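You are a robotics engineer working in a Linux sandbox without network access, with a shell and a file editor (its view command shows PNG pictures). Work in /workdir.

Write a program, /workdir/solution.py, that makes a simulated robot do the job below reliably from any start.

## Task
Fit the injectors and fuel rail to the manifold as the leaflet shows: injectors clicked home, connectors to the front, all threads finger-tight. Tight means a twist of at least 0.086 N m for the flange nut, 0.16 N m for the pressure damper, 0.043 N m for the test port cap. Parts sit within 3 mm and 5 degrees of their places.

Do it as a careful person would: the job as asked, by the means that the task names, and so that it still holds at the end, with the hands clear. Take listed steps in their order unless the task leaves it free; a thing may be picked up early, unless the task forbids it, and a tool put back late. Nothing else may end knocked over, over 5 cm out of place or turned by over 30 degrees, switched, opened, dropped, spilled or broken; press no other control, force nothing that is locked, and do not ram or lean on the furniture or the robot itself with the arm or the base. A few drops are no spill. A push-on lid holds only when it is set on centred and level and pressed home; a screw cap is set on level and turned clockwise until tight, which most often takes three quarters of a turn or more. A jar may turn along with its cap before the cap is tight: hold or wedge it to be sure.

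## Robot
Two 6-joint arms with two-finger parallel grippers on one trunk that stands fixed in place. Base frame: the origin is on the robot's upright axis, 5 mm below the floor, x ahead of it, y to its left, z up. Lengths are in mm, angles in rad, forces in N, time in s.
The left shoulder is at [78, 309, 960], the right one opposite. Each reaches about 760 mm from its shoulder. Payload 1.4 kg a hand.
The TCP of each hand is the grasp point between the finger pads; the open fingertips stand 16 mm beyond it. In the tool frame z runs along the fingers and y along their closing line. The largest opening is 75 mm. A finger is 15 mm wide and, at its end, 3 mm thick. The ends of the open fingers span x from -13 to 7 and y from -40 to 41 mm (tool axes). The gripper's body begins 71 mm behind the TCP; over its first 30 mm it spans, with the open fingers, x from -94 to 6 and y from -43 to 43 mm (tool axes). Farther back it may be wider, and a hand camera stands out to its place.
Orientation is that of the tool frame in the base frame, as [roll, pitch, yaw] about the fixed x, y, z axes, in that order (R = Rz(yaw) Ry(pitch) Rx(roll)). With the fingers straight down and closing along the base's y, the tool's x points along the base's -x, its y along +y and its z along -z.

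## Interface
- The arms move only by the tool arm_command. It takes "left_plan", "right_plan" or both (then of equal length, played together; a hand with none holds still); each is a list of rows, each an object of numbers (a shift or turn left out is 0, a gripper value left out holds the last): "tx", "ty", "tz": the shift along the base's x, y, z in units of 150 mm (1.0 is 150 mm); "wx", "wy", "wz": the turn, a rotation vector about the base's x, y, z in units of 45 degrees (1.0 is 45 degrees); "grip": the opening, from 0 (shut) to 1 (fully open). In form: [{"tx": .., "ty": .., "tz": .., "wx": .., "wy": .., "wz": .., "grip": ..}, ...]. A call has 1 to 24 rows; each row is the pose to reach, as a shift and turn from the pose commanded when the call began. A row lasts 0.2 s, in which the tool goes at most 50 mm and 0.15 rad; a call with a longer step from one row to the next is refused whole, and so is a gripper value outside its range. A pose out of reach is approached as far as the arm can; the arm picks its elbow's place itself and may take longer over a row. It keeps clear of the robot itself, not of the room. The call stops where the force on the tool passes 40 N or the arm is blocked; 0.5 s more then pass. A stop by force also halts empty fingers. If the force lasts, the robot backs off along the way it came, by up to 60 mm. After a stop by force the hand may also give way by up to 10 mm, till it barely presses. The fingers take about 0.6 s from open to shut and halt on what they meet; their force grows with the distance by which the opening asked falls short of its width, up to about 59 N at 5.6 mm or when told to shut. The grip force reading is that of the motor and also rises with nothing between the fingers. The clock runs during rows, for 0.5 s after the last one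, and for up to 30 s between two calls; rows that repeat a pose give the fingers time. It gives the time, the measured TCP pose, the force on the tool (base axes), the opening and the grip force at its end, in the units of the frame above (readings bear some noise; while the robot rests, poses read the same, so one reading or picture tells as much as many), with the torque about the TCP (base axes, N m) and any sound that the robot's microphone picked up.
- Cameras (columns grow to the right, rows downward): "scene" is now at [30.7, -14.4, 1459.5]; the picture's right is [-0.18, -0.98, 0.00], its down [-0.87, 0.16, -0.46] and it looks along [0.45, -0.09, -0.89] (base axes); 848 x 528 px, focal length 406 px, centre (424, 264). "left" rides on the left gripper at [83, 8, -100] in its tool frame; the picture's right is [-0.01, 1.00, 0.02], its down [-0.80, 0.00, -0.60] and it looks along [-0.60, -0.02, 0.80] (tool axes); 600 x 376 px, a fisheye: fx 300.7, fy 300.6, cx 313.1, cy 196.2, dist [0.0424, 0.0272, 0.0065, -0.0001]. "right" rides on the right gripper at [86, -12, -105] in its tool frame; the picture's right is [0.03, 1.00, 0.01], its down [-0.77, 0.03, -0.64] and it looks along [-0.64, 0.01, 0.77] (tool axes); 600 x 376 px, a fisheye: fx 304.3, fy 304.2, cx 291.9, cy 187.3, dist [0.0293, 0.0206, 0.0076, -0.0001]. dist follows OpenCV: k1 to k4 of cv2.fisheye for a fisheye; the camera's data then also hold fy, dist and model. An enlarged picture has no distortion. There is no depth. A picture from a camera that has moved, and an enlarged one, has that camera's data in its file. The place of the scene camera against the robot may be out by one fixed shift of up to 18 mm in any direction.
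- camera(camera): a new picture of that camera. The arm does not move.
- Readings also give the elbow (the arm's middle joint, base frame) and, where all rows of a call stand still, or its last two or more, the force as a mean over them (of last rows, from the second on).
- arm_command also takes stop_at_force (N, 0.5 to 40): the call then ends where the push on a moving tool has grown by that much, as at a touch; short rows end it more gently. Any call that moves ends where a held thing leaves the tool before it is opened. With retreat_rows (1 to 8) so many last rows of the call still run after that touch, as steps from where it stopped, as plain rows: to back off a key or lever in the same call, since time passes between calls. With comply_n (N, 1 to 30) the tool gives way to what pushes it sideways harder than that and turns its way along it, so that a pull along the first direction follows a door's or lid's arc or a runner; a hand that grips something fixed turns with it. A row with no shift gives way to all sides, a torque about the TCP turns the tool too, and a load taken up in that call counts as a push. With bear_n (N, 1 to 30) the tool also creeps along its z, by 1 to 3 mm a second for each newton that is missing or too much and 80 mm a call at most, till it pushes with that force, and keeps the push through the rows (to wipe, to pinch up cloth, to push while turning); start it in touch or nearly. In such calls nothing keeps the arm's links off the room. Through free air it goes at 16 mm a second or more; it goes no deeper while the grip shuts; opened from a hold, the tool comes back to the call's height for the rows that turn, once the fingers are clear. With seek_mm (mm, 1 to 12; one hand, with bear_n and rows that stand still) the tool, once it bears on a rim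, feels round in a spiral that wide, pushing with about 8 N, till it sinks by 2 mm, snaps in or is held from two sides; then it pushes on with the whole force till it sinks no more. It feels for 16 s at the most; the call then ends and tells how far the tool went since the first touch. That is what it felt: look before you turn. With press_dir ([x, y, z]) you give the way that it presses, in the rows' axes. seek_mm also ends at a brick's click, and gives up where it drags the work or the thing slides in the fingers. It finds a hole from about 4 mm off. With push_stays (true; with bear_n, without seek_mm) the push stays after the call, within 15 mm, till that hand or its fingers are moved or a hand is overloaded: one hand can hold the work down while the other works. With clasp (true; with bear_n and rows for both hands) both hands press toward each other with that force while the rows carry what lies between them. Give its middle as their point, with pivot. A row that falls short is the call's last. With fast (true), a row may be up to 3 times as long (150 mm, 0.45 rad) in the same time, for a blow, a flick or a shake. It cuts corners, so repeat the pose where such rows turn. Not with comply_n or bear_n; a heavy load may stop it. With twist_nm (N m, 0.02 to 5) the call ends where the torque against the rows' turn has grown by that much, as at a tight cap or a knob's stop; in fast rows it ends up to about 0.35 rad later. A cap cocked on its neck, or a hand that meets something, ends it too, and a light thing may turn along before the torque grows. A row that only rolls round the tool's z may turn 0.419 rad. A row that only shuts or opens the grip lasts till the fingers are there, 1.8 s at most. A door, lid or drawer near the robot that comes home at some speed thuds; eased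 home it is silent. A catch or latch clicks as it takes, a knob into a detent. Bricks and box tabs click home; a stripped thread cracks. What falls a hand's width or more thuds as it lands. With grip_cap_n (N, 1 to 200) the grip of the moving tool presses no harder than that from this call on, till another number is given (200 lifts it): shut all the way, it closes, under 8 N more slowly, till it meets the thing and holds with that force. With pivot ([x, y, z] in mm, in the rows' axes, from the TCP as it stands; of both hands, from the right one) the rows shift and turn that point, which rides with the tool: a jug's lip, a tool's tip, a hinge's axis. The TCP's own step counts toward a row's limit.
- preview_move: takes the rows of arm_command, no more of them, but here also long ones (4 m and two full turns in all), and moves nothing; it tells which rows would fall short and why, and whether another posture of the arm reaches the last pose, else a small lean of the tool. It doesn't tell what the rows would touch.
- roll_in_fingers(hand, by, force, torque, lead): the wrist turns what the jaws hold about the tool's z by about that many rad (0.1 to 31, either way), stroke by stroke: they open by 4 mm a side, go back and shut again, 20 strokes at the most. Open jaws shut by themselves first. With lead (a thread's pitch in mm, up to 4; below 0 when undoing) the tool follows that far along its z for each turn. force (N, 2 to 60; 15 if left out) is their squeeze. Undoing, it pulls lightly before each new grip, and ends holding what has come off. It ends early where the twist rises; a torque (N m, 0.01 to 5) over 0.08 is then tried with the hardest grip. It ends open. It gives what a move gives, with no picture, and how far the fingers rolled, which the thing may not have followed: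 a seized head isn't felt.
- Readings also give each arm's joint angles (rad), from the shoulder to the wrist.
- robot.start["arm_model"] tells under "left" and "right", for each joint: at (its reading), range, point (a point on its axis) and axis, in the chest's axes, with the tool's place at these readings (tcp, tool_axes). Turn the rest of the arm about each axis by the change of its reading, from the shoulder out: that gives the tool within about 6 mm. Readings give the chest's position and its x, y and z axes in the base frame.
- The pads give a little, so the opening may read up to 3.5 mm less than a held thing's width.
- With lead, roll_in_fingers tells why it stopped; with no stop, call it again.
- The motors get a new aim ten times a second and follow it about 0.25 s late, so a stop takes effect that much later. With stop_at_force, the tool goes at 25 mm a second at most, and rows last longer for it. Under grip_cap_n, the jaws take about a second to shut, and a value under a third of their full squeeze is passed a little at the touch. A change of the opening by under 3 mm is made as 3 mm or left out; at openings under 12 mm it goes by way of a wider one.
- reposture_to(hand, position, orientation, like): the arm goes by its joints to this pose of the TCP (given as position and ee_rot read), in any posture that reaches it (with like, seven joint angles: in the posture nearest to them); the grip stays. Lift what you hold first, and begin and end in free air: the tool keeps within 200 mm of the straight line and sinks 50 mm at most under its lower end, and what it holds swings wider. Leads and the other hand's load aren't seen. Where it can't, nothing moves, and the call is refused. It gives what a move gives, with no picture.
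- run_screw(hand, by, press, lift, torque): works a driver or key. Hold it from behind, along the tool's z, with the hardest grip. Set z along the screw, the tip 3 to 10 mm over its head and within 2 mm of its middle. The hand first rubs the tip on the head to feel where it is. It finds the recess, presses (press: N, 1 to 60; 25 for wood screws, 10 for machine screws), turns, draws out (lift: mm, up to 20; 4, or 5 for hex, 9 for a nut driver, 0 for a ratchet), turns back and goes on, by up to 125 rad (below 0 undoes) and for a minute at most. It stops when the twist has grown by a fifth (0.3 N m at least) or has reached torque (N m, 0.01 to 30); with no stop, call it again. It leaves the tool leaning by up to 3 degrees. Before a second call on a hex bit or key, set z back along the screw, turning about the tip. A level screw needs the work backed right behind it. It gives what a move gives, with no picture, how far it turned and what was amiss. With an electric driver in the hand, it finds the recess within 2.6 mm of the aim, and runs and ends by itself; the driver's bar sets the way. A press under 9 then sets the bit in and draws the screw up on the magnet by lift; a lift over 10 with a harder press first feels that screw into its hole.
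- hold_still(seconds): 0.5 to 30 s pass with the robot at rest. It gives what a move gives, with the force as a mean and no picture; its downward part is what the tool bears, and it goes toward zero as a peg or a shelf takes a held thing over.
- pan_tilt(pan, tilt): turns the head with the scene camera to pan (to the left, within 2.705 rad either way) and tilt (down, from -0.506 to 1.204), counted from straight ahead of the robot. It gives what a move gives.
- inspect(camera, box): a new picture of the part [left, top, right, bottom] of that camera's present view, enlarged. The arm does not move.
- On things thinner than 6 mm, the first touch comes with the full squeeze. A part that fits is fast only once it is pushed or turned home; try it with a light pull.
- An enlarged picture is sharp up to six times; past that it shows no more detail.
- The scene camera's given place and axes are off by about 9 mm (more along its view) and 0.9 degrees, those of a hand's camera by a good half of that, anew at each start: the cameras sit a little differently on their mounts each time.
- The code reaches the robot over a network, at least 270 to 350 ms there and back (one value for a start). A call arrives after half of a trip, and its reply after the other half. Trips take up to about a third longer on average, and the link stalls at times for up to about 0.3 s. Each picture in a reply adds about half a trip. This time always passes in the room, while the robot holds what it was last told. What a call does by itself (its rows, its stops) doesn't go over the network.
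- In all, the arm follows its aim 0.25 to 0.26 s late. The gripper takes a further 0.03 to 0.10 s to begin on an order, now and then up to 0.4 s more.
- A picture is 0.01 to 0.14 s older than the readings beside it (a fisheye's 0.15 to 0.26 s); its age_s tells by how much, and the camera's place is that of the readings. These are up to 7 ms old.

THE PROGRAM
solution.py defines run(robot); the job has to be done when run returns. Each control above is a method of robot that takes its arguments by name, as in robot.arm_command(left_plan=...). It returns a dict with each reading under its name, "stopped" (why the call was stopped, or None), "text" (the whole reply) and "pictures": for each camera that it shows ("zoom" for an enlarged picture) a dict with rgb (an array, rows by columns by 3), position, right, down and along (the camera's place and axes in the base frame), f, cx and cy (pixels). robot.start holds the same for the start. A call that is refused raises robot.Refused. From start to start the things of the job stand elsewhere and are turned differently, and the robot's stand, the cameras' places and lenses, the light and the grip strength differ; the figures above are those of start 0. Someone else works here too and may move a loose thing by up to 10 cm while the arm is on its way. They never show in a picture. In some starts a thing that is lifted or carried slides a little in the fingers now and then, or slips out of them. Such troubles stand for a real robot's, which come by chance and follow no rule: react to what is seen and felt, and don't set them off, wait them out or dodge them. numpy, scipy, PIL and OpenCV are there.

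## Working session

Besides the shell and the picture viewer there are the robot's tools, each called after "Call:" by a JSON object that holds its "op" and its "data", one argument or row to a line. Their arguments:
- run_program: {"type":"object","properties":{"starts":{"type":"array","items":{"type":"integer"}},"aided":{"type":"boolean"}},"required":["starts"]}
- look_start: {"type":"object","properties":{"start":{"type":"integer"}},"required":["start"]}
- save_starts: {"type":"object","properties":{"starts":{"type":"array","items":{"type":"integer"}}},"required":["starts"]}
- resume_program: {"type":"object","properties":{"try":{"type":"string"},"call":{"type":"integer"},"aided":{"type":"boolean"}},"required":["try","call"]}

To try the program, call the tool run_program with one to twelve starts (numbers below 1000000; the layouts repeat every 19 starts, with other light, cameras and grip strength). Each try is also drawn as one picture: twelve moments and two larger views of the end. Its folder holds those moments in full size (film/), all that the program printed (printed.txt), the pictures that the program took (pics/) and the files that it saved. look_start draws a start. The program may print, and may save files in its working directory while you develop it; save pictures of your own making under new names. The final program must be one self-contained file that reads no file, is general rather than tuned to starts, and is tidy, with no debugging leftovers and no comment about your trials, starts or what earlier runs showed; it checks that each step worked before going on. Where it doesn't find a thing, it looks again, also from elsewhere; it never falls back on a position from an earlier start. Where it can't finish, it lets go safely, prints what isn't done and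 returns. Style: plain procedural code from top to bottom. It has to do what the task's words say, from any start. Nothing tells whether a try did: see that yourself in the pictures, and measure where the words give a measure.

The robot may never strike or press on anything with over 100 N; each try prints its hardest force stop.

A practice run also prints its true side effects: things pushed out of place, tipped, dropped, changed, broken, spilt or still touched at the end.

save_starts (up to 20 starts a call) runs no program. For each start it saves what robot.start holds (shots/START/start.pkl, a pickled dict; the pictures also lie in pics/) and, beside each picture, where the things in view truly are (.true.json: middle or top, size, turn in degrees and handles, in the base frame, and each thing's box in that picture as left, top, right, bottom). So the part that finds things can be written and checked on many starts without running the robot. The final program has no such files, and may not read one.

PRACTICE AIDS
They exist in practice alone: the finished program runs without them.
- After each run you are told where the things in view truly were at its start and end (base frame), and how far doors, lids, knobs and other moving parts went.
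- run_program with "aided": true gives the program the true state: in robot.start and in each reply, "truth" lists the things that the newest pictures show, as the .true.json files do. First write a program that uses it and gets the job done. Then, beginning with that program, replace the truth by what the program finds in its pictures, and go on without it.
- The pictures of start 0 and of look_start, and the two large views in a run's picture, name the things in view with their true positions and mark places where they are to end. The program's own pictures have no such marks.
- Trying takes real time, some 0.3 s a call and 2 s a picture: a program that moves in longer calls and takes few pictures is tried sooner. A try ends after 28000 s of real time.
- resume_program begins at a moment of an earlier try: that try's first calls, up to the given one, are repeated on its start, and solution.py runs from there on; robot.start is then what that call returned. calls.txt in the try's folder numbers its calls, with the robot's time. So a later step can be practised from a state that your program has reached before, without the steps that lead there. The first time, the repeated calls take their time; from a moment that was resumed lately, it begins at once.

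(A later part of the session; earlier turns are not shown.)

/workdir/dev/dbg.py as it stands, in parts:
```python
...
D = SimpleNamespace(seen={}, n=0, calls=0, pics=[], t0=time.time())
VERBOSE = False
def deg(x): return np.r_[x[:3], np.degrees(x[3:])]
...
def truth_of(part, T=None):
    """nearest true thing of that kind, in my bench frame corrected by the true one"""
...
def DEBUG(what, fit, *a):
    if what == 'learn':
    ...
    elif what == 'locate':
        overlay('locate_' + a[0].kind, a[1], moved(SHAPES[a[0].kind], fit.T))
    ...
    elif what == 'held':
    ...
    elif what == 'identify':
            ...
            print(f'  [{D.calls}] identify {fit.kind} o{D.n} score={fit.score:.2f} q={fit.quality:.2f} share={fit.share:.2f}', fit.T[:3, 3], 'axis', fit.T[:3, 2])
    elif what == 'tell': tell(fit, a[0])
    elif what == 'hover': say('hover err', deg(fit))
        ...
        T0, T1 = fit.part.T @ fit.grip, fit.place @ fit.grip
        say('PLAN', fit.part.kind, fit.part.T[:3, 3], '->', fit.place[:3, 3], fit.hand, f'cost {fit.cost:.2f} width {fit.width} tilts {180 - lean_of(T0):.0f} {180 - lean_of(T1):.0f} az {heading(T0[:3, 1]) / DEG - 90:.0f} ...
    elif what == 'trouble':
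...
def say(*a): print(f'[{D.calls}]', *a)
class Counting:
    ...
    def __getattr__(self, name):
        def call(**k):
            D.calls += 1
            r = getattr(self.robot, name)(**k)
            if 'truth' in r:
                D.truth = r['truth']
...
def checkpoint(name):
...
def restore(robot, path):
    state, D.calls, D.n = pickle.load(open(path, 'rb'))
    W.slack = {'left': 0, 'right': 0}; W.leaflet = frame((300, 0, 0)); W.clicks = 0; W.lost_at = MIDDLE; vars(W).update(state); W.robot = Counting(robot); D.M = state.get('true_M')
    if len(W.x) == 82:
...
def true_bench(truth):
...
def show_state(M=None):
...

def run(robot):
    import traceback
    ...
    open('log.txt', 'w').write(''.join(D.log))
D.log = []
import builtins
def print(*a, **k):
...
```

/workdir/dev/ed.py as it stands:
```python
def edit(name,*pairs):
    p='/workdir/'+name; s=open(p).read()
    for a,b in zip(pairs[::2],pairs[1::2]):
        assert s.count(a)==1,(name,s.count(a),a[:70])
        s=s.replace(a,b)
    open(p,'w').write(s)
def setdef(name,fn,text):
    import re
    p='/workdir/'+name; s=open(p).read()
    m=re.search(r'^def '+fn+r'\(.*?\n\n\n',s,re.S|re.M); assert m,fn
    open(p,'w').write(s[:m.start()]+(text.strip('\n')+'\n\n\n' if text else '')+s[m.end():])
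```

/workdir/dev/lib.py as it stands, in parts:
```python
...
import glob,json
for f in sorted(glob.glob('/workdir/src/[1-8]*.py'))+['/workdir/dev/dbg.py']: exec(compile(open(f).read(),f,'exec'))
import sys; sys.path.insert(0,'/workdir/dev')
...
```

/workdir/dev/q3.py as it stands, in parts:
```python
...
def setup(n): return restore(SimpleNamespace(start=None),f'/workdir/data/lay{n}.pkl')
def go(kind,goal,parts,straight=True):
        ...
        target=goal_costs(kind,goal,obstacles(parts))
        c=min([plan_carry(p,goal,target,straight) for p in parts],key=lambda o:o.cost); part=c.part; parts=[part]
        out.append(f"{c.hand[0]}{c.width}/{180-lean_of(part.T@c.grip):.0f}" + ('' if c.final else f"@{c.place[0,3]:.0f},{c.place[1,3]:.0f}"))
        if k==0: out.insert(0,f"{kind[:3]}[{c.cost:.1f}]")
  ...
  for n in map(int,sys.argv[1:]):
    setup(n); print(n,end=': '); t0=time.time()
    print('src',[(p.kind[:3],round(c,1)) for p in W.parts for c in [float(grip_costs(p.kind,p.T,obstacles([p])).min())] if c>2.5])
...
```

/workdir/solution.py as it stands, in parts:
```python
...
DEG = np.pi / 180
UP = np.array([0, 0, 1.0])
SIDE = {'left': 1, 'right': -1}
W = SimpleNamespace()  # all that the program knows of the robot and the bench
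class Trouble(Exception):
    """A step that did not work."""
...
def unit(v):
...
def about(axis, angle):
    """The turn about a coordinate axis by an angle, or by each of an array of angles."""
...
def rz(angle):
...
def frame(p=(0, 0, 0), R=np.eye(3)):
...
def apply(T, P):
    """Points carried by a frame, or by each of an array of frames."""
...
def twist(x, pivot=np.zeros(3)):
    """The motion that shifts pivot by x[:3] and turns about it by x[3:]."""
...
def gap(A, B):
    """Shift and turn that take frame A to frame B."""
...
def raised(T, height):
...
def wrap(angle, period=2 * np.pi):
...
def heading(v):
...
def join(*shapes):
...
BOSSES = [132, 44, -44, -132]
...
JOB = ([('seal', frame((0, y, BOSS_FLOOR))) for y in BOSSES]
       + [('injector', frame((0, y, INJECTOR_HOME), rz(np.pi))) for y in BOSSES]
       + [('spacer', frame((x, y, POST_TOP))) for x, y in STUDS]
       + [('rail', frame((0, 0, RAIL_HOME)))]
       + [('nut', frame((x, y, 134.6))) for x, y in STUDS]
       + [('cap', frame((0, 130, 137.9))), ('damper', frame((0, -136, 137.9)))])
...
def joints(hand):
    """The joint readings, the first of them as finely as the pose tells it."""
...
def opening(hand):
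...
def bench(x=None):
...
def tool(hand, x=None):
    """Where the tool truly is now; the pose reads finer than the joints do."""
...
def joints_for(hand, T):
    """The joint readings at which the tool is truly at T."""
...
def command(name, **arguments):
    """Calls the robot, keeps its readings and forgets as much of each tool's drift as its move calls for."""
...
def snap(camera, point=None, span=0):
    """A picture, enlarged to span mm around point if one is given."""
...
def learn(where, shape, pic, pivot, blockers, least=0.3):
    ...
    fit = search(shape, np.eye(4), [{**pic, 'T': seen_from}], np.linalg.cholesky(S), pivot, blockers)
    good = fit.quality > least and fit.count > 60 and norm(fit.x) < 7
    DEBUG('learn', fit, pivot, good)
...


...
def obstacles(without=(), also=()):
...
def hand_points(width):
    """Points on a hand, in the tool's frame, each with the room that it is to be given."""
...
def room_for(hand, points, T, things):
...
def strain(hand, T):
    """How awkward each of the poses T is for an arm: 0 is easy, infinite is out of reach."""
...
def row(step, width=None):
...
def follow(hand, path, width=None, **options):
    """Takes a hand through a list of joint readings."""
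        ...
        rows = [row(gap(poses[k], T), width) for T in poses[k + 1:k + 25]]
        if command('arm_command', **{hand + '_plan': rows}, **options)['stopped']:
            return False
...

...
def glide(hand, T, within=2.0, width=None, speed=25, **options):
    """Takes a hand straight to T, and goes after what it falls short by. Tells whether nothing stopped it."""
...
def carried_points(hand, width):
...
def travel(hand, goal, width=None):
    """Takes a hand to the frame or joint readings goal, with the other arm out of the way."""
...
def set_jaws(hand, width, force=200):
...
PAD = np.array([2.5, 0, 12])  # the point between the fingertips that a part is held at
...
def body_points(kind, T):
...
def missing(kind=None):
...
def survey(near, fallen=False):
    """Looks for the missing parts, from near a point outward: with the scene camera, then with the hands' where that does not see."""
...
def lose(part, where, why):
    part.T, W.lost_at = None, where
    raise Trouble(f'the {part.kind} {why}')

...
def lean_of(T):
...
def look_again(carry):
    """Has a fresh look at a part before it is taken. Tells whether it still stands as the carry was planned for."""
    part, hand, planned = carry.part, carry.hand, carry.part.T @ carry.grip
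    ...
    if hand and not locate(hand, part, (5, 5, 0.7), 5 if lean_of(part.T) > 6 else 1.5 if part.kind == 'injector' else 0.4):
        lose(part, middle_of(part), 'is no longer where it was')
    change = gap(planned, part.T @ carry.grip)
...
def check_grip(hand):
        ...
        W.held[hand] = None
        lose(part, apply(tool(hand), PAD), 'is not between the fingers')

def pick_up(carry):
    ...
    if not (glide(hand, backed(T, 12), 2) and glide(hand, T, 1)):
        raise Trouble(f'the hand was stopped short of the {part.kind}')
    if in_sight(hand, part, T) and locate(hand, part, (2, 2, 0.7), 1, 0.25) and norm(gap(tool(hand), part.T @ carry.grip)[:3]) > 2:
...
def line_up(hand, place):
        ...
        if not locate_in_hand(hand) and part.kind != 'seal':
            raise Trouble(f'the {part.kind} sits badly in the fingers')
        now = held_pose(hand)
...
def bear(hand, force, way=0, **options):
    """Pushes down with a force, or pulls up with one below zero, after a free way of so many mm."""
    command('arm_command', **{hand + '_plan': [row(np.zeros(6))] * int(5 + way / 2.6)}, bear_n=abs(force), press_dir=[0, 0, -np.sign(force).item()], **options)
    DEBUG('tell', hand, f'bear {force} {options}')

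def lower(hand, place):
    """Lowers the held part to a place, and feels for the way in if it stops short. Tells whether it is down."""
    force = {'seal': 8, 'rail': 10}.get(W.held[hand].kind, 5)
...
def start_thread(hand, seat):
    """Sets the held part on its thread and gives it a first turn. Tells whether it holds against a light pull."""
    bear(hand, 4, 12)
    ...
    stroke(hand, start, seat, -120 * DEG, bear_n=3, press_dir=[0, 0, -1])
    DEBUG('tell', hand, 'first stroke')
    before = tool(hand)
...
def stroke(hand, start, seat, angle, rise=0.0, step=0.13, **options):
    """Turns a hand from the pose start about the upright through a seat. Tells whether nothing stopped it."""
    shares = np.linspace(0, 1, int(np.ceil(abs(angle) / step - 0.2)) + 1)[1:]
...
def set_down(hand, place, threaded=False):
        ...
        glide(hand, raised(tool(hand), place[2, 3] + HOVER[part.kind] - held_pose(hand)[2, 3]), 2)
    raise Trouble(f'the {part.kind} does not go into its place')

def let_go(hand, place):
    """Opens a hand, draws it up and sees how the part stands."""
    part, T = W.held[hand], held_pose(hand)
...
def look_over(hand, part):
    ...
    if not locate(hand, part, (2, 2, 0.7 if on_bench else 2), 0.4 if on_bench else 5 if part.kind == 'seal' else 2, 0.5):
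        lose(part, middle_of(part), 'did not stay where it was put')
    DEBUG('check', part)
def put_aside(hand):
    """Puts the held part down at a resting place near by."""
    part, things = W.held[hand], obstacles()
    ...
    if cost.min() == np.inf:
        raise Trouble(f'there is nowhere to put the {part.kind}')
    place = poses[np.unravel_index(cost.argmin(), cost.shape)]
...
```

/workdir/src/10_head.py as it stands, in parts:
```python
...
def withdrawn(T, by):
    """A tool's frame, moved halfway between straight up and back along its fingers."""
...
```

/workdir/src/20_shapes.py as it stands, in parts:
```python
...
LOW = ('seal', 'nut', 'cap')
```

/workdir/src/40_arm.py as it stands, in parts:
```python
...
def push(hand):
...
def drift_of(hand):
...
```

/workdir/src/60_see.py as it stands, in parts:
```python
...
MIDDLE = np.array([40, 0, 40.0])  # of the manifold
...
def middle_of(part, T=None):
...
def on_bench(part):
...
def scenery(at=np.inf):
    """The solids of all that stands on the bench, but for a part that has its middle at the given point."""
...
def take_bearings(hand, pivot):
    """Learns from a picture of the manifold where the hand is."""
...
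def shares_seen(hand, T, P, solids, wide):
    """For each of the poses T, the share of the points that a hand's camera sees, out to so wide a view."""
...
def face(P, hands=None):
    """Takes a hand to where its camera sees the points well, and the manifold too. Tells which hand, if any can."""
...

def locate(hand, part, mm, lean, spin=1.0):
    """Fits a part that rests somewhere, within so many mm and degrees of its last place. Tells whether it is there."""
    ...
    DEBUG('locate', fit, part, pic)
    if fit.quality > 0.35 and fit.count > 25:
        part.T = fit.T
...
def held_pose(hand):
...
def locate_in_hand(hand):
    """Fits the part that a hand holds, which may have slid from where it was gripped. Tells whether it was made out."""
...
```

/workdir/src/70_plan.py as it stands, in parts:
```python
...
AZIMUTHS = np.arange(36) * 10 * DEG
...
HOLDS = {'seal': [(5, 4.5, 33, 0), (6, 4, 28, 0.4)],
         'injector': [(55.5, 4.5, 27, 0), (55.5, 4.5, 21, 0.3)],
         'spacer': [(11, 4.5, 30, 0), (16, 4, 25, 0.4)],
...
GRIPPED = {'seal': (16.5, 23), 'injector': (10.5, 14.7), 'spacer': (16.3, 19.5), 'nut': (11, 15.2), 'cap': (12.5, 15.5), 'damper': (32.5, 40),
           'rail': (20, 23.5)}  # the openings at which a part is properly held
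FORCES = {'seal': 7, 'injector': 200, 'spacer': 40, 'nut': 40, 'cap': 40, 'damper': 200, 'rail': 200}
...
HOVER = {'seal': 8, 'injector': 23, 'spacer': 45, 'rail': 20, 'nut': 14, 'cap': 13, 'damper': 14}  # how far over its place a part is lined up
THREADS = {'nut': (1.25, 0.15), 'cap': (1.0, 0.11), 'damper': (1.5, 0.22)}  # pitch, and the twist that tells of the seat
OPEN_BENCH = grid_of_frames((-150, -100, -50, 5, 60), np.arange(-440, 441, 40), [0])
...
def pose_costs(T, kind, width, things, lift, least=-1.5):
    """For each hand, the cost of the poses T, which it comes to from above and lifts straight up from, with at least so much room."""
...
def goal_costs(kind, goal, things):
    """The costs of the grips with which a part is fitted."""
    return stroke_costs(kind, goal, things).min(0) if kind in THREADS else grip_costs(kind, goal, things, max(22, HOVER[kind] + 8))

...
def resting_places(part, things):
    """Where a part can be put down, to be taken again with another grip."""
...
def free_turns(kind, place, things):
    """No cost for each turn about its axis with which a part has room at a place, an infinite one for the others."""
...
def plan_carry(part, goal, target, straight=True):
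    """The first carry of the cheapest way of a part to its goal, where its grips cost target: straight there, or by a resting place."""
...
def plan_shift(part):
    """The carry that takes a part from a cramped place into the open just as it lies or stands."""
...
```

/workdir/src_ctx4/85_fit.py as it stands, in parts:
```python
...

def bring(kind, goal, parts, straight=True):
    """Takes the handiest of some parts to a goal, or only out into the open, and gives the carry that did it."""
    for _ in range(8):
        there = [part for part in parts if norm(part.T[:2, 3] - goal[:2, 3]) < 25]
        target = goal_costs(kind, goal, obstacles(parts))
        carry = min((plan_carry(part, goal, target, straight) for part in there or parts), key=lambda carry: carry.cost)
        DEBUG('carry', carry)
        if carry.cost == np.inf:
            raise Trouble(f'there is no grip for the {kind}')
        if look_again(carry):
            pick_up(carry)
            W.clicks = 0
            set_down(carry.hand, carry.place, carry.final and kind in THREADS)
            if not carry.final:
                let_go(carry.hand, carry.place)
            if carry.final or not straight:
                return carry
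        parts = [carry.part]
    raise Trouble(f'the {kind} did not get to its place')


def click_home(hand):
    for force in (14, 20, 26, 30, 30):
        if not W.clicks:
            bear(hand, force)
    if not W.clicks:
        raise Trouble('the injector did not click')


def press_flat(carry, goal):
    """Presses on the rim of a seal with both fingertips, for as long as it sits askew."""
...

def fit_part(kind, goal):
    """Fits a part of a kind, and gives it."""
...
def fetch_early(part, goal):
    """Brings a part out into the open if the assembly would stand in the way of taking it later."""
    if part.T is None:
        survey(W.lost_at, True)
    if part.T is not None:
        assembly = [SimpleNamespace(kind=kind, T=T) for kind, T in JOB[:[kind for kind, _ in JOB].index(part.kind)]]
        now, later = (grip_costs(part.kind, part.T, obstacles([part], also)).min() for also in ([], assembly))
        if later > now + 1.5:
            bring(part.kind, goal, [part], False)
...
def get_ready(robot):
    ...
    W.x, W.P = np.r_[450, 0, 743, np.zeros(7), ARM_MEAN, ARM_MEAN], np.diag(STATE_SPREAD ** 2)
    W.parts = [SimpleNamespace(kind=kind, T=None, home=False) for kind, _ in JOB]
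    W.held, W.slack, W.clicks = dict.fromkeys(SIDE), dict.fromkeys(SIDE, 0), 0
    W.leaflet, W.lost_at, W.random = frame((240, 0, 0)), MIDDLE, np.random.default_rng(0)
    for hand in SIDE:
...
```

```bash
cd /workdir && cat > src/80_handle.py <<'E'
# ---------------------------------------------------------------- handling a part

def lose(part, where, why, fallen=True):
    part.T, W.lost_at, W.fallen = None, where, fallen
    raise Trouble(f'the {part.kind} {why}')


def in_sight(hand, part, T):
    return shares_seen(hand, T[None], body_points(part.kind, part.T), scenery(at=middle_of(part)), 1)[0] > 0.45


def look_again(carry):
    """Has a fresh look at a part before it is taken. Tells whether it still stands as the carry was planned for."""
    part, hand, planned = carry.part, carry.hand, carry.part.T @ carry.grip
    if in_sight(hand, part, withdrawn(planned, 35)):
        travel(hand, withdrawn(planned, 35), carry.width)
        take_bearings(hand, middle_of(part))
    else:
        hand = face(body_points(part.kind, part.T), [hand]) or face(body_points(part.kind, part.T))
    lean = 5 if lean_of(part.T) > 4 else 0.4 if on_bench(part) else 1.5
    if hand and not locate(hand, part, (5, 5, 0.7), lean):
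        lose(part, middle_of(part), 'is no longer where it was', lean_of(part.T) > 20)
    change = gap(planned, part.T @ carry.grip)
    before, now = room_for(carry.hand, hand_points(carry.width), np.array([planned, part.T @ carry.grip]), obstacles([part]))
    return norm(change[:3]) < 7 and norm(change[3:]) < 6 * DEG and now > min(before - 1.2, 2) and strain(carry.hand, part.T @ carry.grip) < np.inf


def check_grip(hand):
    part = W.held[hand]
    if opening(hand) < GRIPPED[part.kind][0] - 4:
        W.held[hand] = None
        lose(part, apply(tool(hand), PAD), 'is not between the fingers')


def bear(hand, force, way=0, **options):
    """Pushes down with a force, or pulls up with one below zero, after a free way of so many mm."""
    command('arm_command', **{hand + '_plan': [row(np.zeros(6))] * int(5 + way / 2.6)}, bear_n=abs(force), press_dir=[0, 0, -np.sign(force).item()], **options)
    DEBUG('tell', hand, f'bear {force} {options}')
    if W.held[hand]:
        check_grip(hand)


def tip_height(T, width):
    return apply(T, hand_points(width)[:, :3])[:, 2].min()


def feel_bench(hand):
    """Learns how high a hand is by setting its fingertips on the bench."""
    free = push(hand)[2]
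    bear(hand, 4, 9)
    error, drift, up = tip_height(tool(hand), opening(hand)) + 0.5, drift_of(hand)[:3], tool(hand)[2, :3]
    DEBUG('feel', hand, error, push(hand)[2] - free)
    if abs(error) < 6:
        W.x[drift] -= up * error


def take_hold(carry):
    """Goes down around a part and shuts the hand on it."""
    part, hand = carry.part, carry.hand
    T = part.T @ carry.grip
    part.shunned.append(T)
    if norm(gap(tool(hand), withdrawn(T, 35))[:3]) > 15 or abs(opening(hand) - carry.width) > 3:
        travel(hand, withdrawn(T, 35), carry.width)
        take_bearings(hand, middle_of(part))
    if not (glide(hand, withdrawn(T, 12), 2) and glide(hand, T, 1)):
        glide(hand, withdrawn(T, 35), 5)
        raise Trouble(f'the hand was stopped short of the {part.kind}')
    sunk = obstacles([part]) + (0, 0, 0, 0, 0, tip_height(T, carry.width))
    if part.kind in LOW and on_bench(part) and not carry.pinch and room_for(hand, hand_points(carry.width), T, sunk) > 0.5:
        feel_bench(hand)
        glide(hand, T, 0.8)
    if in_sight(hand, part, T) and locate(hand, part, (2.5, 2.5, 0.4), 1, 0.25) and norm(gap(tool(hand), part.T @ carry.grip)[:3]) > 1.5:
        glide(hand, frame((part.T @ carry.grip)[:3, 3], T[:3, :3]), 0.8)
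    set_jaws(hand, 0, min(FORCES[part.kind], 25 if carry.pinch else 200))
    DEBUG('tell', hand, 'shut')
    if not GRIPPED[part.kind][0] < opening(hand) < (carry.width if carry.pinch else GRIPPED[part.kind][1]):
        set_jaws(hand, carry.width)
        glide(hand, withdrawn(T, 35), 5)
        raise Trouble(f'the fingers did not get a proper hold of the {part.kind}')
    part.in_hand = inv(tool(hand)) @ part.T
    if not carry.pinch:  # the jaws set it square and centre it
        axis = part.in_hand[:3, 2]
        part.in_hand = twist(np.r_[0, 0, 0, np.cross(axis, unit(axis * (1, 0, 1)))], PAD) @ part.in_hand
        part.in_hand[1, 3] = 0
    part.T, part.gripped, part.carry, W.held[hand] = None, part.in_hand, carry, part


def lift(hand, height):
    free = glide(hand, raised(tool(hand), height), 5)
    check_grip(hand)
    if not free:
        raise Trouble(f'the {W.held[hand].kind} does not come up')
    W.held[hand].clicked = False


def squared(kind, T, place):
    """A part's pose at a place; a round one keeps the turn that it has at T."""
    return place if kind in ('injector', 'rail') else frame(place[:3, 3], rz(heading(T[:3, 0])))


def sits_at(kind, T, place, mm, degrees, over=0):
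    """Whether a part at T is within so many mm and degrees of a place, or of a point up to so far over it."""
    error = gap(squared(kind, T, place), T)
    error[2] -= np.clip(error[2], 0, over)
    return norm(error[:3]) < mm and norm(error[3:]) < degrees * DEG


def line_up(hand, place):
    """Brings the held part upright over a place, by sight, coming down a little with each correction."""
    part = W.held[hand]
    for k in range(7):
        check_grip(hand)
        take_bearings(hand, place[:3, 3])
        if not locate_in_hand(hand) and part.kind != 'seal':
            raise Trouble(f'the {part.kind} sits badly in the fingers')
        wanted = raised(squared(part.kind, held_pose(hand), place), HOVER[part.kind])
        error = gap(held_pose(hand), wanted)
        DEBUG('hover', error)
        if norm(error[:2]) < 0.6 + 0.2 * k and abs(error[2]) < 8 and norm(error[3:]) < (0.35 if part.kind == 'rail' else 1.1) * (1 + k / 6) * DEG:
            return
        if not glide(hand, raised(wanted, max(0, 5 - 2.5 * k)) @ inv(part.in_hand), 0.7):
            break
    lift(hand, 15)
    raise Trouble(f'the {part.kind} could not be lined up')


def lower(hand, place):
    """Lowers the held part to a place, and feels for the way in if it stops short. Tells whether it is down."""
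    kind = W.held[hand].kind
    force = 10 if kind == 'rail' else 5
    bear(hand, force, max(0, held_pose(hand)[2, 3] - place[2, 3]))
    if held_pose(hand)[2, 3] > place[2, 3] + (1 if kind == 'seal' else 1.8) and place[2, 3] > 0:
        bear(hand, force + 1, seek_mm=3)
    return held_pose(hand)[2, 3] < place[2, 3] + (2.5 if place[2, 3] > 0 else 5)


def stroke(hand, start, seat, angle, rise=0.0, step=0.13, **options):
    """Turns a hand from the pose start about the upright through a seat. Tells whether nothing stopped it."""
    shares = np.linspace(0, 1, int(np.ceil(abs(angle) / step - 0.2)) + 1)[1:]
    return follow(hand, [joints_for(hand, twist(np.r_[0, 0, rise, 0, 0, angle] * share, seat[:3, 3]) @ start) for share in shares], **options)


def start_thread(hand, seat):
    """Sets the held part on its thread and gives it a first turn. Tells whether it holds against a light pull."""
    bear(hand, 4, max(0, held_pose(hand)[2, 3] - seat[2, 3]))
    if held_pose(hand)[2, 3] > seat[2, 3] + HOVER[W.held[hand].kind] - 5.5:
        bear(hand, 4, seek_mm=2)
    start = tool(hand)
    stroke(hand, start, seat, -120 * DEG, bear_n=3, press_dir=[0, 0, -1])
    DEBUG('tell', hand, 'first stroke')
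    before = tool(hand)
    bear(hand, -3)
    if tool(hand)[2, 3] < before[2, 3] + 2.5:
        return True
    glide(hand, raised(before, 12), 3)
    stroke(hand, tool(hand), seat, wrap(heading(start[:3, 1]) - heading(before[:3, 1])))
    return False


def set_down(hand, place, threaded=False):
    """Takes the held part to a place; one that is nearly there is only set straight."""
    part, settle = W.held[hand], start_thread if threaded else lower
    if sits_at(part.kind, held_pose(hand), place, 3, 25, HOVER[part.kind] - 3):
        straight = raised(squared(part.kind, held_pose(hand), place), held_pose(hand)[2, 3] - place[2, 3])
        if glide(hand, straight @ inv(part.in_hand), 1) and settle(hand, place):
            return
    lift(hand, 25)
    travel(hand, raised(place @ inv(part.in_hand), HOVER[part.kind] + 10))
    if part.carry.pinch:
        glide(hand, raised(place @ inv(part.in_hand), 10))
        bear(hand, 3, 14)
        return
    for _ in range(3):
        line_up(hand, place)
        if settle(hand, place):
            return
        lift(hand, place[2, 3] + HOVER[part.kind] + 10 - held_pose(hand)[2, 3])
    raise Trouble(f'the {part.kind} does not go into its place')


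def let_go(hand, place):
    """Opens a hand, draws it up and sees how the part stands."""
    part, T = W.held[hand], held_pose(hand)
    if part.kind != 'seal':
        bear(hand, 1)
    part.T, W.held[hand] = place if part.carry.pinch else raised(squared(part.kind, T, place), max(0, T[2, 3] - place[2, 3]) * (place[2, 3] > 0)), None
    set_jaws(hand, part.carry.width)
    glide(hand, raised(part.T @ inv(part.in_hand), 22), 4)
    look_over(hand, part)


def look_over(hand, part):
    take_bearings(hand, middle_of(part))
    mm, lean = ((4, 4, 0.7), 0.4 if lean_of(part.T) < 20 else 5) if on_bench(part) else (2, 5 if part.kind == 'seal' else 2)
    if not locate(hand, part, mm, lean, 0.5):
        lose(part, middle_of(part), 'did not stay where it was put')
    DEBUG('check', part)


def put_aside(hand):
    """Puts the held part down at a resting place near by."""
    part, things = W.held[hand], obstacles()
    place = part.carry.place
    if not part.carry.pinch:
        places = resting_places(part, things)
        poses = np.array(places)[:, None] @ frame(R=rz(AZIMUTHS))
        cost = pose_costs(poses @ inv(part.in_hand), part.kind, part.carry.width, things, HOVER[part.kind] + 10, -3)[list(SIDE).index(hand)]
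        cost += [free_turns(part.kind, place, things) for place in places] + norm(poses[..., :3, 3] - tool(hand)[:3, 3], axis=-1) / 300
        cost += 3 * (norm(poses[..., :2, 3] - place[:2, 3], axis=-1) < 5)
        if cost.min() == np.inf:
            raise Trouble(f'there is nowhere to put the {part.kind}')
        place = poses[np.unravel_index(cost.argmin(), cost.shape)]
    set_down(hand, place)
    let_go(hand, place)


E
python - <<'E'
exec(open('/workdir/dev/ed.py').read())
f='src/85_fit.py'
setdef(f,'bring','''
def bring(kind, goal, parts, straight=True):
    """Takes the handiest of some parts to a goal, or only out into the open, and gives the carry that did it."""
    for _ in range(8):
        there = [part for part in parts if norm(part.T[:2, 3] - goal[:2, 3]) < 25]
        target = goal_costs(kind, goal, obstacles(parts))
        carry = min((plan_carry(part, goal, target, straight) for part in there or parts), key=lambda carry: carry.cost)
        if carry.cramped:
            carry = min(carry, plan_shift(carry.part), key=lambda carry: carry.cost)
        DEBUG('carry', carry)
        if carry.cost == np.inf:
            raise Trouble(f'there is no grip for the {kind}')
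        if look_again(carry):
            take_hold(carry)
            set_down(carry.hand, carry.place, carry.final and kind in THREADS)
            carry.part.shunned = []
            if not carry.final:
                let_go(carry.hand, carry.place)
            if carry.final or not straight:
                return carry
        parts = [carry.part]
    raise Trouble(f'the {kind} did not get to its place')
''')
setdef(f,'click_home','''
def click_home(hand):
    for force in (14, 20, 26, 30, 30):
        if not W.held[hand].clicked:
            bear(hand, force)
    if not W.held[hand].clicked:
        raise Trouble('the injector did not click')
''')
setdef(f,'fit_part','''
def look_for(kind, goal):
    """Looks for the parts of a kind that have got lost: at their goal, if they were last near it, then all about."""
    if missing(kind) and W.fallen and norm(W.lost_at[:2] - goal[:2, 3]) < 60:
        part, hand = missing(kind)[0], face(body_points(kind, goal))
        for height in np.arange(0, HOVER[kind] - 4, 4) if hand else []:
            part.T = raised(goal, height)
            if locate(hand, part, (1, 1, 2), 4, least=0.42):
                break
            part.T = None
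    if missing(kind):
        survey(W.lost_at, W.fallen)
        W.fallen = True


def fit_part(kind, goal):
    """Fits a part of a kind, and gives it."""
    look_for(kind, goal)
    parts = [part for part in W.parts if part.kind == kind and part.T is not None and not part.home]
    if not parts:
        raise Trouble(f'no {kind} is to be found')
    carry = bring(kind, goal, parts)
    part = carry.part
    if kind == 'injector':
        click_home(carry.hand)
    let_go(carry.hand, goal)
    if kind == 'seal':
        press_flat(carry, goal)
    if kind not in THREADS and not sits_at(kind, part.T, goal, 3, 5 if kind == 'seal' else 3.5):
        raise Trouble(f'the {kind} does not sit right')
    part.home = True
    return part
''')
edit(f,"""    if part.T is None:
        survey(W.lost_at, True)
    if part.T is not None:""","""    look_for(part.kind, goal)
    if part.T is not None:""","later > now + 1.5","later > now + 0.8",
"SimpleNamespace(kind=kind, T=None, home=False)","SimpleNamespace(kind=kind, T=None, home=False, clicked=False, shunned=[])",
"W.held, W.slack, W.clicks = dict.fromkeys(SIDE), dict.fromkeys(SIDE, 0), 0","W.held, W.slack = dict.fromkeys(SIDE), dict.fromkeys(SIDE, 0)",
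"W.leaflet, W.lost_at, W.random = frame((240, 0, 0)), MIDDLE, np","W.leaflet, W.lost_at, W.fallen, W.random = frame((240, 0, 0)), MIDDLE, False, np",
"for _ in range(8):\n        try:","for _ in range(6):\n        try:")
edit('src/60_see.py',"def locate(hand, part, mm, lean, spin=1.0):","def locate(hand, part, mm, lean, spin=1.0, least=0.35):","fit.quality > 0.35 and","fit.quality > least and")
edit('src/70_plan.py',"HOVER[kind] + 8","HOVER[kind] + 10")
edit('dev/dbg.py',"    elif what == 'tell':","""    elif what == 'glide':
        if norm(push(fit)) > 10: say('  glide force', push(fit), 'short', deg(gap(tool(fit), a[0])), 'q', joints(fit))
    elif what == 'feel': say('FEEL', round(a[0], 2), 'dF', round(a[1], 1), 'at', tool(fit)[:2, 3])
    elif what == 'tell':""","'final' if fit.final else 'RELAY'","'final' if fit.final else 'SHIFT' if fit.pinch else 'RELAY'",
"W.clicks = 0; W.lost_at = MIDDLE; vars(W).update(state);","W.fallen = False; W.lost_at = MIDDLE; vars(W).update(state); [vars(p).update({'shunned': [], 'clicked': False, **vars(p)}) for p in getattr(W, 'parts', [])];")
E
cat > src/90_run.py <<'E'
def clear_away():
    """Leaves both hands empty and folded away."""
    for hand in SIDE:
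        for step in (put_aside, lay_down, park):
            try:
                if W.held[hand] or step is park:
                    step(hand)
            except Trouble as trouble:
                print('Trouble:', trouble)


def run(robot):
    to_do = list(JOB)
    try:
        get_ready(robot)
        for kind, goal in JOB:
            if len(to_do) == len(JOB) - len(BOSSES):
                for part in W.parts:
                    if part.kind not in ('seal', 'injector', 'rail'):
                        insist(fetch_early, part, dict(JOB)[part.kind])
            part = insist(fit_part, kind, goal)
            if kind in THREADS:
                insist(tighten, part, goal)
            to_do.pop(0)
            DEBUG('done', len(JOB) - len(to_do))
    except Trouble as trouble:
        print('Giving up:', trouble)
    clear_away()
    print('Not fitted: ' + ', '.join(kind for kind, _ in to_do) if to_do else 'All parts are fitted.')
E
cat >> src/80_handle.py <<'E'
def lay_down(hand):
    """Lays the held part on the open bench, whichever way up it is."""
    part, T = W.held[hand], tool(hand)
    points = carried_points(hand, opening(hand))
    poses = OPEN_BENCH[:, None] @ frame(R=rz(AZIMUTHS)) @ frame(UP * (15 + T[2, 3] - apply(T, points[:, :3])[:, 2].min()), T[:3, :3])
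    cost = strain(hand, poses) - room_for(hand, points, poses, obstacles())
    travel(hand, poses[np.unravel_index(cost.argmin(), cost.shape)])
    bear(hand, 3, 25)
    set_jaws(hand, opening(hand) + 14)
    W.held[hand] = None
    glide(hand, withdrawn(tool(hand), 35), 5)
    lose(part, apply(tool(hand), PAD), 'had to be laid down')


E
cat > dev/dbg_run.py <<'E'


real_run, real_ready = run, get_ready
def get_ready(robot):
    if RESUME:
        restore(robot, RESUME); return
    D.M = true_bench(robot.start['truth']) if 'truth' in robot.start else None
    real_ready(Counting(robot)); show_state(D.M)
    say('HANDS', W.hands)
    for part in W.parts: say(part.kind, *([part.T[:3, 3], round(lean_of(part.T)), 'yaw', round(heading(part.T[:3, 0]) / DEG), truth_of(part)] if part.T is not None else ['MISSING']))
    checkpoint('00')
class Enough(Exception): pass
real_DEBUG = DEBUG
def DEBUG(what, *a):
    if what != 'done': return real_DEBUG(what, *a)
    checkpoint(f'{a[0]:02d}')
    if a[0] >= LAST: raise Enough()
real_insist = insist
def insist(step, *a):
    if RESUME and step is not fetch_early and [g is a[1] for _, g in JOB].index(True) < FIRST or step is fetch_early and FIRST > 4: return None
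    if len(D.troubles) > MOST_TROUBLES: raise Trouble('too many troubles for a test')
    return real_insist(step, *a)
def run(robot):
    import traceback
    try: real_run(robot)
    except Enough: pass
    except Exception as e: say('FAILED', repr(e), [f'{f.name}:{f.lineno}' for f in traceback.extract_tb(e.__traceback__)][1:])
    try:
        pic = snap('scene', np.array([0, 0, 90.]), 280); cv2.imwrite('s_end.jpg', np.clip(pic['rgb'][:, :, ::-1] * 1.4, 0, 255).astype(np.uint8))
        for part in W.parts:
            if part.home: say('END', part.kind, part.T[:3, 3], truth_of(part))
    except Exception as e: say('no end picture', repr(e))
    checkpoint('end'); say('RESULT home', sum(p.home for p in W.parts), 'real', round(time.time() - D.t0), 'cpu', round(time.process_time()), 'robot', W.reading['time'], 'troubles', len(D.troubles))
RESUME, FIRST, LAST, MOST_TROUBLES = None, 0, 99, 12
E
python - <<'E'
s=open('/workdir/dev/dbg.py').read()
a=s.index('def run(robot):'); b=s.index('D.log = []')
s=s[:a]+s[b:]
s=s.replace("D.calls += 1\n","D.calls += 1\n            if time.time() - D.t0 > DEADLINE and name == 'arm_command': raise TimeoutError()\n").replace("VERBOSE = False","VERBOSE, DEADLINE = False, 2700")
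open('/workdir/dev/dbg.py','w').write(s)
E
cat > mk.sh <<'E'
#!/bin/bash
# development build: src + debugging helpers + the given python statements
cd /workdir && (cat src/[1-9]*.py dev/dbg.py dev/dbg_run.py; for a in "$@"; do if [ -f "$a" ]; then cat "$a"; else echo "$a"; fi; done) > solution.py && python -m py_compile solution.py && wc -l solution.py
E
cat > fin.sh <<'E'
#!/bin/bash
# final build: src without the DEBUG lines
cd /workdir && cat src/[1-9]*.py | grep -v "^ *DEBUG(" > solution.py && python -m py_compile solution.py && wc -l solution.py && ! grep -n DEBUG solution.py
E
chmod +x fin.sh; ./fin.sh; python -m pyflakes solution.py 2>&1 | head; ./mk.sh "LAST=8"
```

```text
1808 solution.py
python3.13: No module named pyflakes
1981 solution.py
```

```bash
cd /workdir && python - <<'E'
exec(open('/workdir/dev/ed.py').read())
edit('dev/q3.py',"key=lambda o:o.cost); part=c.part; parts=[part]","key=lambda o:o.cost); part=c.part; parts=[part]\n        if c.cramped: c=min(c,plan_shift(part),key=lambda o:o.cost)",
"""f"@{c.place""","""f"{'#' if c.pinch else '@'}{c.place""","now+1.5","now+0.8","setup(n); print","setup(n); W.random=np.random.default_rng(0); print")
E
./mk.sh "LAST=5"; (python dev/q3.py 0 1 2 3 4 5 6 7 8 9 > /tmp/a.txt 2>&1 &) ; (python dev/q3.py 10 11 12 13 14 15 16 17 18 > /tmp/b.txt 2>&1 &)
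```

```text
1981 solution.py
```

Call:
{"op": "run_program", "data": {
  "starts": [24,33],
  "aided": true
}}

```text
start 24: the program ran to its end; ended at 643 s after 354 calls; force stops 0; side effects: none; picture: runs/039_start24/film.png
truly, at the start (base frame, mm): injector seal middle [240.0, 166.0, 747.0], turned -115.0 degrees; injector seal middle [493.0, -232.0, 747.0], turned -37.0 degrees; injector seal middle [320.0, 494.0, 747.0], turned -32.0 degrees; injector seal middle [265.0, 35.0, 747.0], turned -7.0 degrees; fuel rail middle [341.0, 11.0, 770.0], turned -86.0 degrees; rail spacer middle [295.0, -182.0, 754.0], turned -71.0 degrees; rail spacer middle [675.0, -262.0, 754.0], turned 133.0 degrees; orange injector middle [356.0, 260.0, 783.0], turned -156.0 degrees; orange injector middle [403.0, 264.0, 783.0], turned -168.0 degrees; orange injector middle [446.0, 267.0, 783.0], turned -150.0 degrees; orange injector middle [494.0, 271.0, 783.0], turned -164.0 degrees; flange nut middle [466.0, 340.0, 747.0], turned 105.0 degrees; flange nut middle [427.0, -222.0, 747.0], turned 160.0 degrees; pressure damper middle [572.0, -277.0, 760.0], turned 55.0 degrees; test port cap middle [363.0, -365.0, 749.0], turned -59.0 degrees
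truly, at the end (base frame, mm): injector seal middle [438.0, -119.0, 795.0], turned 133.0 degrees; injector seal middle [432.0, -32.0, 795.0], turned 176.0 degrees; injector seal middle [425.0, 56.0, 795.0], turned -88.0 degrees; injector seal middle [418.0, 144.0, 795.0], turned -10.0 degrees; fuel rail middle [341.0, 11.0, 770.0], turned -86.0 degrees; rail spacer middle [295.0, -182.0, 754.0], turned -71.0 degrees; rail spacer middle [675.0, -262.0, 754.0], turned 133.0 degrees; orange injector middle [409.0, 143.0, 818.0], turned -85.0 degrees; orange injector middle [403.0, 264.0, 783.0], turned -168.0 degrees; orange injector middle [446.0, 267.0, 783.0], turned -150.0 degrees; orange injector middle [494.0, 271.0, 783.0], turned -164.0 degrees; flange nut middle [466.0, 340.0, 747.0], turned 105.0 degrees; flange nut middle [427.0, -222.0, 747.0], turned 160.0 degrees; pressure damper middle [572.0, -277.0, 760.0], turned 55.0 degrees; test port cap middle [363.0, -365.0, 749.0], turned -59.0 degrees; leaflet middle [742.0, 92.0, 874.0], turned -90.0 degrees
[354] RESULT home 5 real 560 cpu 60 robot 640.2 troubles 1

start 33: the program ran to its end; ended at 632 s after 339 calls; force stops 0; side effects: none; picture: runs/039_start33/film.png
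truly, at the start (base frame, mm): injector seal middle [320.0, -305.0, 739.0], turned 44.0 degrees; injector seal middle [455.0, -442.0, 739.0], turned -2.0 degrees; injector seal middle [373.0, 361.0, 739.0], turned 126.0 degrees; injector seal middle [491.0, 215.0, 739.0], turned -168.0 degrees; fuel rail middle [386.0, -108.0, 762.0], turned -89.0 degrees; rail spacer middle [600.0, -359.0, 746.0], turned 16.0 degrees; rail spacer middle [417.0, -504.0, 746.0], turned 65.0 degrees; orange injector middle [386.0, 113.0, 745.0], turned -67.0 degrees; orange injector middle [462.0, 141.0, 775.0], turned -171.0 degrees; orange injector middle [505.0, 141.0, 775.0], turned -153.0 degrees; orange injector middle [553.0, 143.0, 775.0], turned -167.0 degrees; flange nut middle [438.0, -342.0, 739.0], turned -38.0 degrees; flange nut middle [463.0, 370.0, 739.0], turned 4.0 degrees; pressure damper middle [549.0, -325.0, 752.0], turned 167.0 degrees; test port cap middle [376.0, 195.0, 742.0], turned 71.0 degrees
truly, at the end (base frame, mm): injector seal middle [474.0, -156.0, 788.0], turned 174.0 degrees; injector seal middle [471.0, -68.0, 787.0], turned 15.0 degrees; injector seal middle [475.0, -244.0, 788.0], turned 118.0 degrees; injector seal middle [470.0, 20.0, 787.0], turned -137.0 degrees; fuel rail middle [386.0, -108.0, 762.0], turned -89.0 degrees; rail spacer middle [600.0, -359.0, 746.0], turned 16.0 degrees; rail spacer middle [417.0, -504.0, 746.0], turned 65.0 degrees; orange injector middle [386.0, 113.0, 745.0], turned -67.0 degrees; orange injector middle [462.0, 141.0, 775.0], turned -171.0 degrees; orange injector middle [461.0, 20.0, 811.0], turned -91.0 degrees; orange injector middle [553.0, 143.0, 775.0], turned -167.0 degrees; flange nut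 middle [438.0, -342.0, 739.0], turned -38.0 degrees; flange nut middle [463.0, 370.0, 739.0], turned 4.0 degrees; pressure damper middle [549.0, -325.0, 752.0], turned 167.0 degrees; test port cap middle [376.0, 195.0, 742.0], turned 71.0 degrees; leaflet middle [745.0, -81.0, 866.0], turned -87.0 degrees
[339] RESULT home 5 real 561 cpu 95 robot 629.7 troubles 1
```

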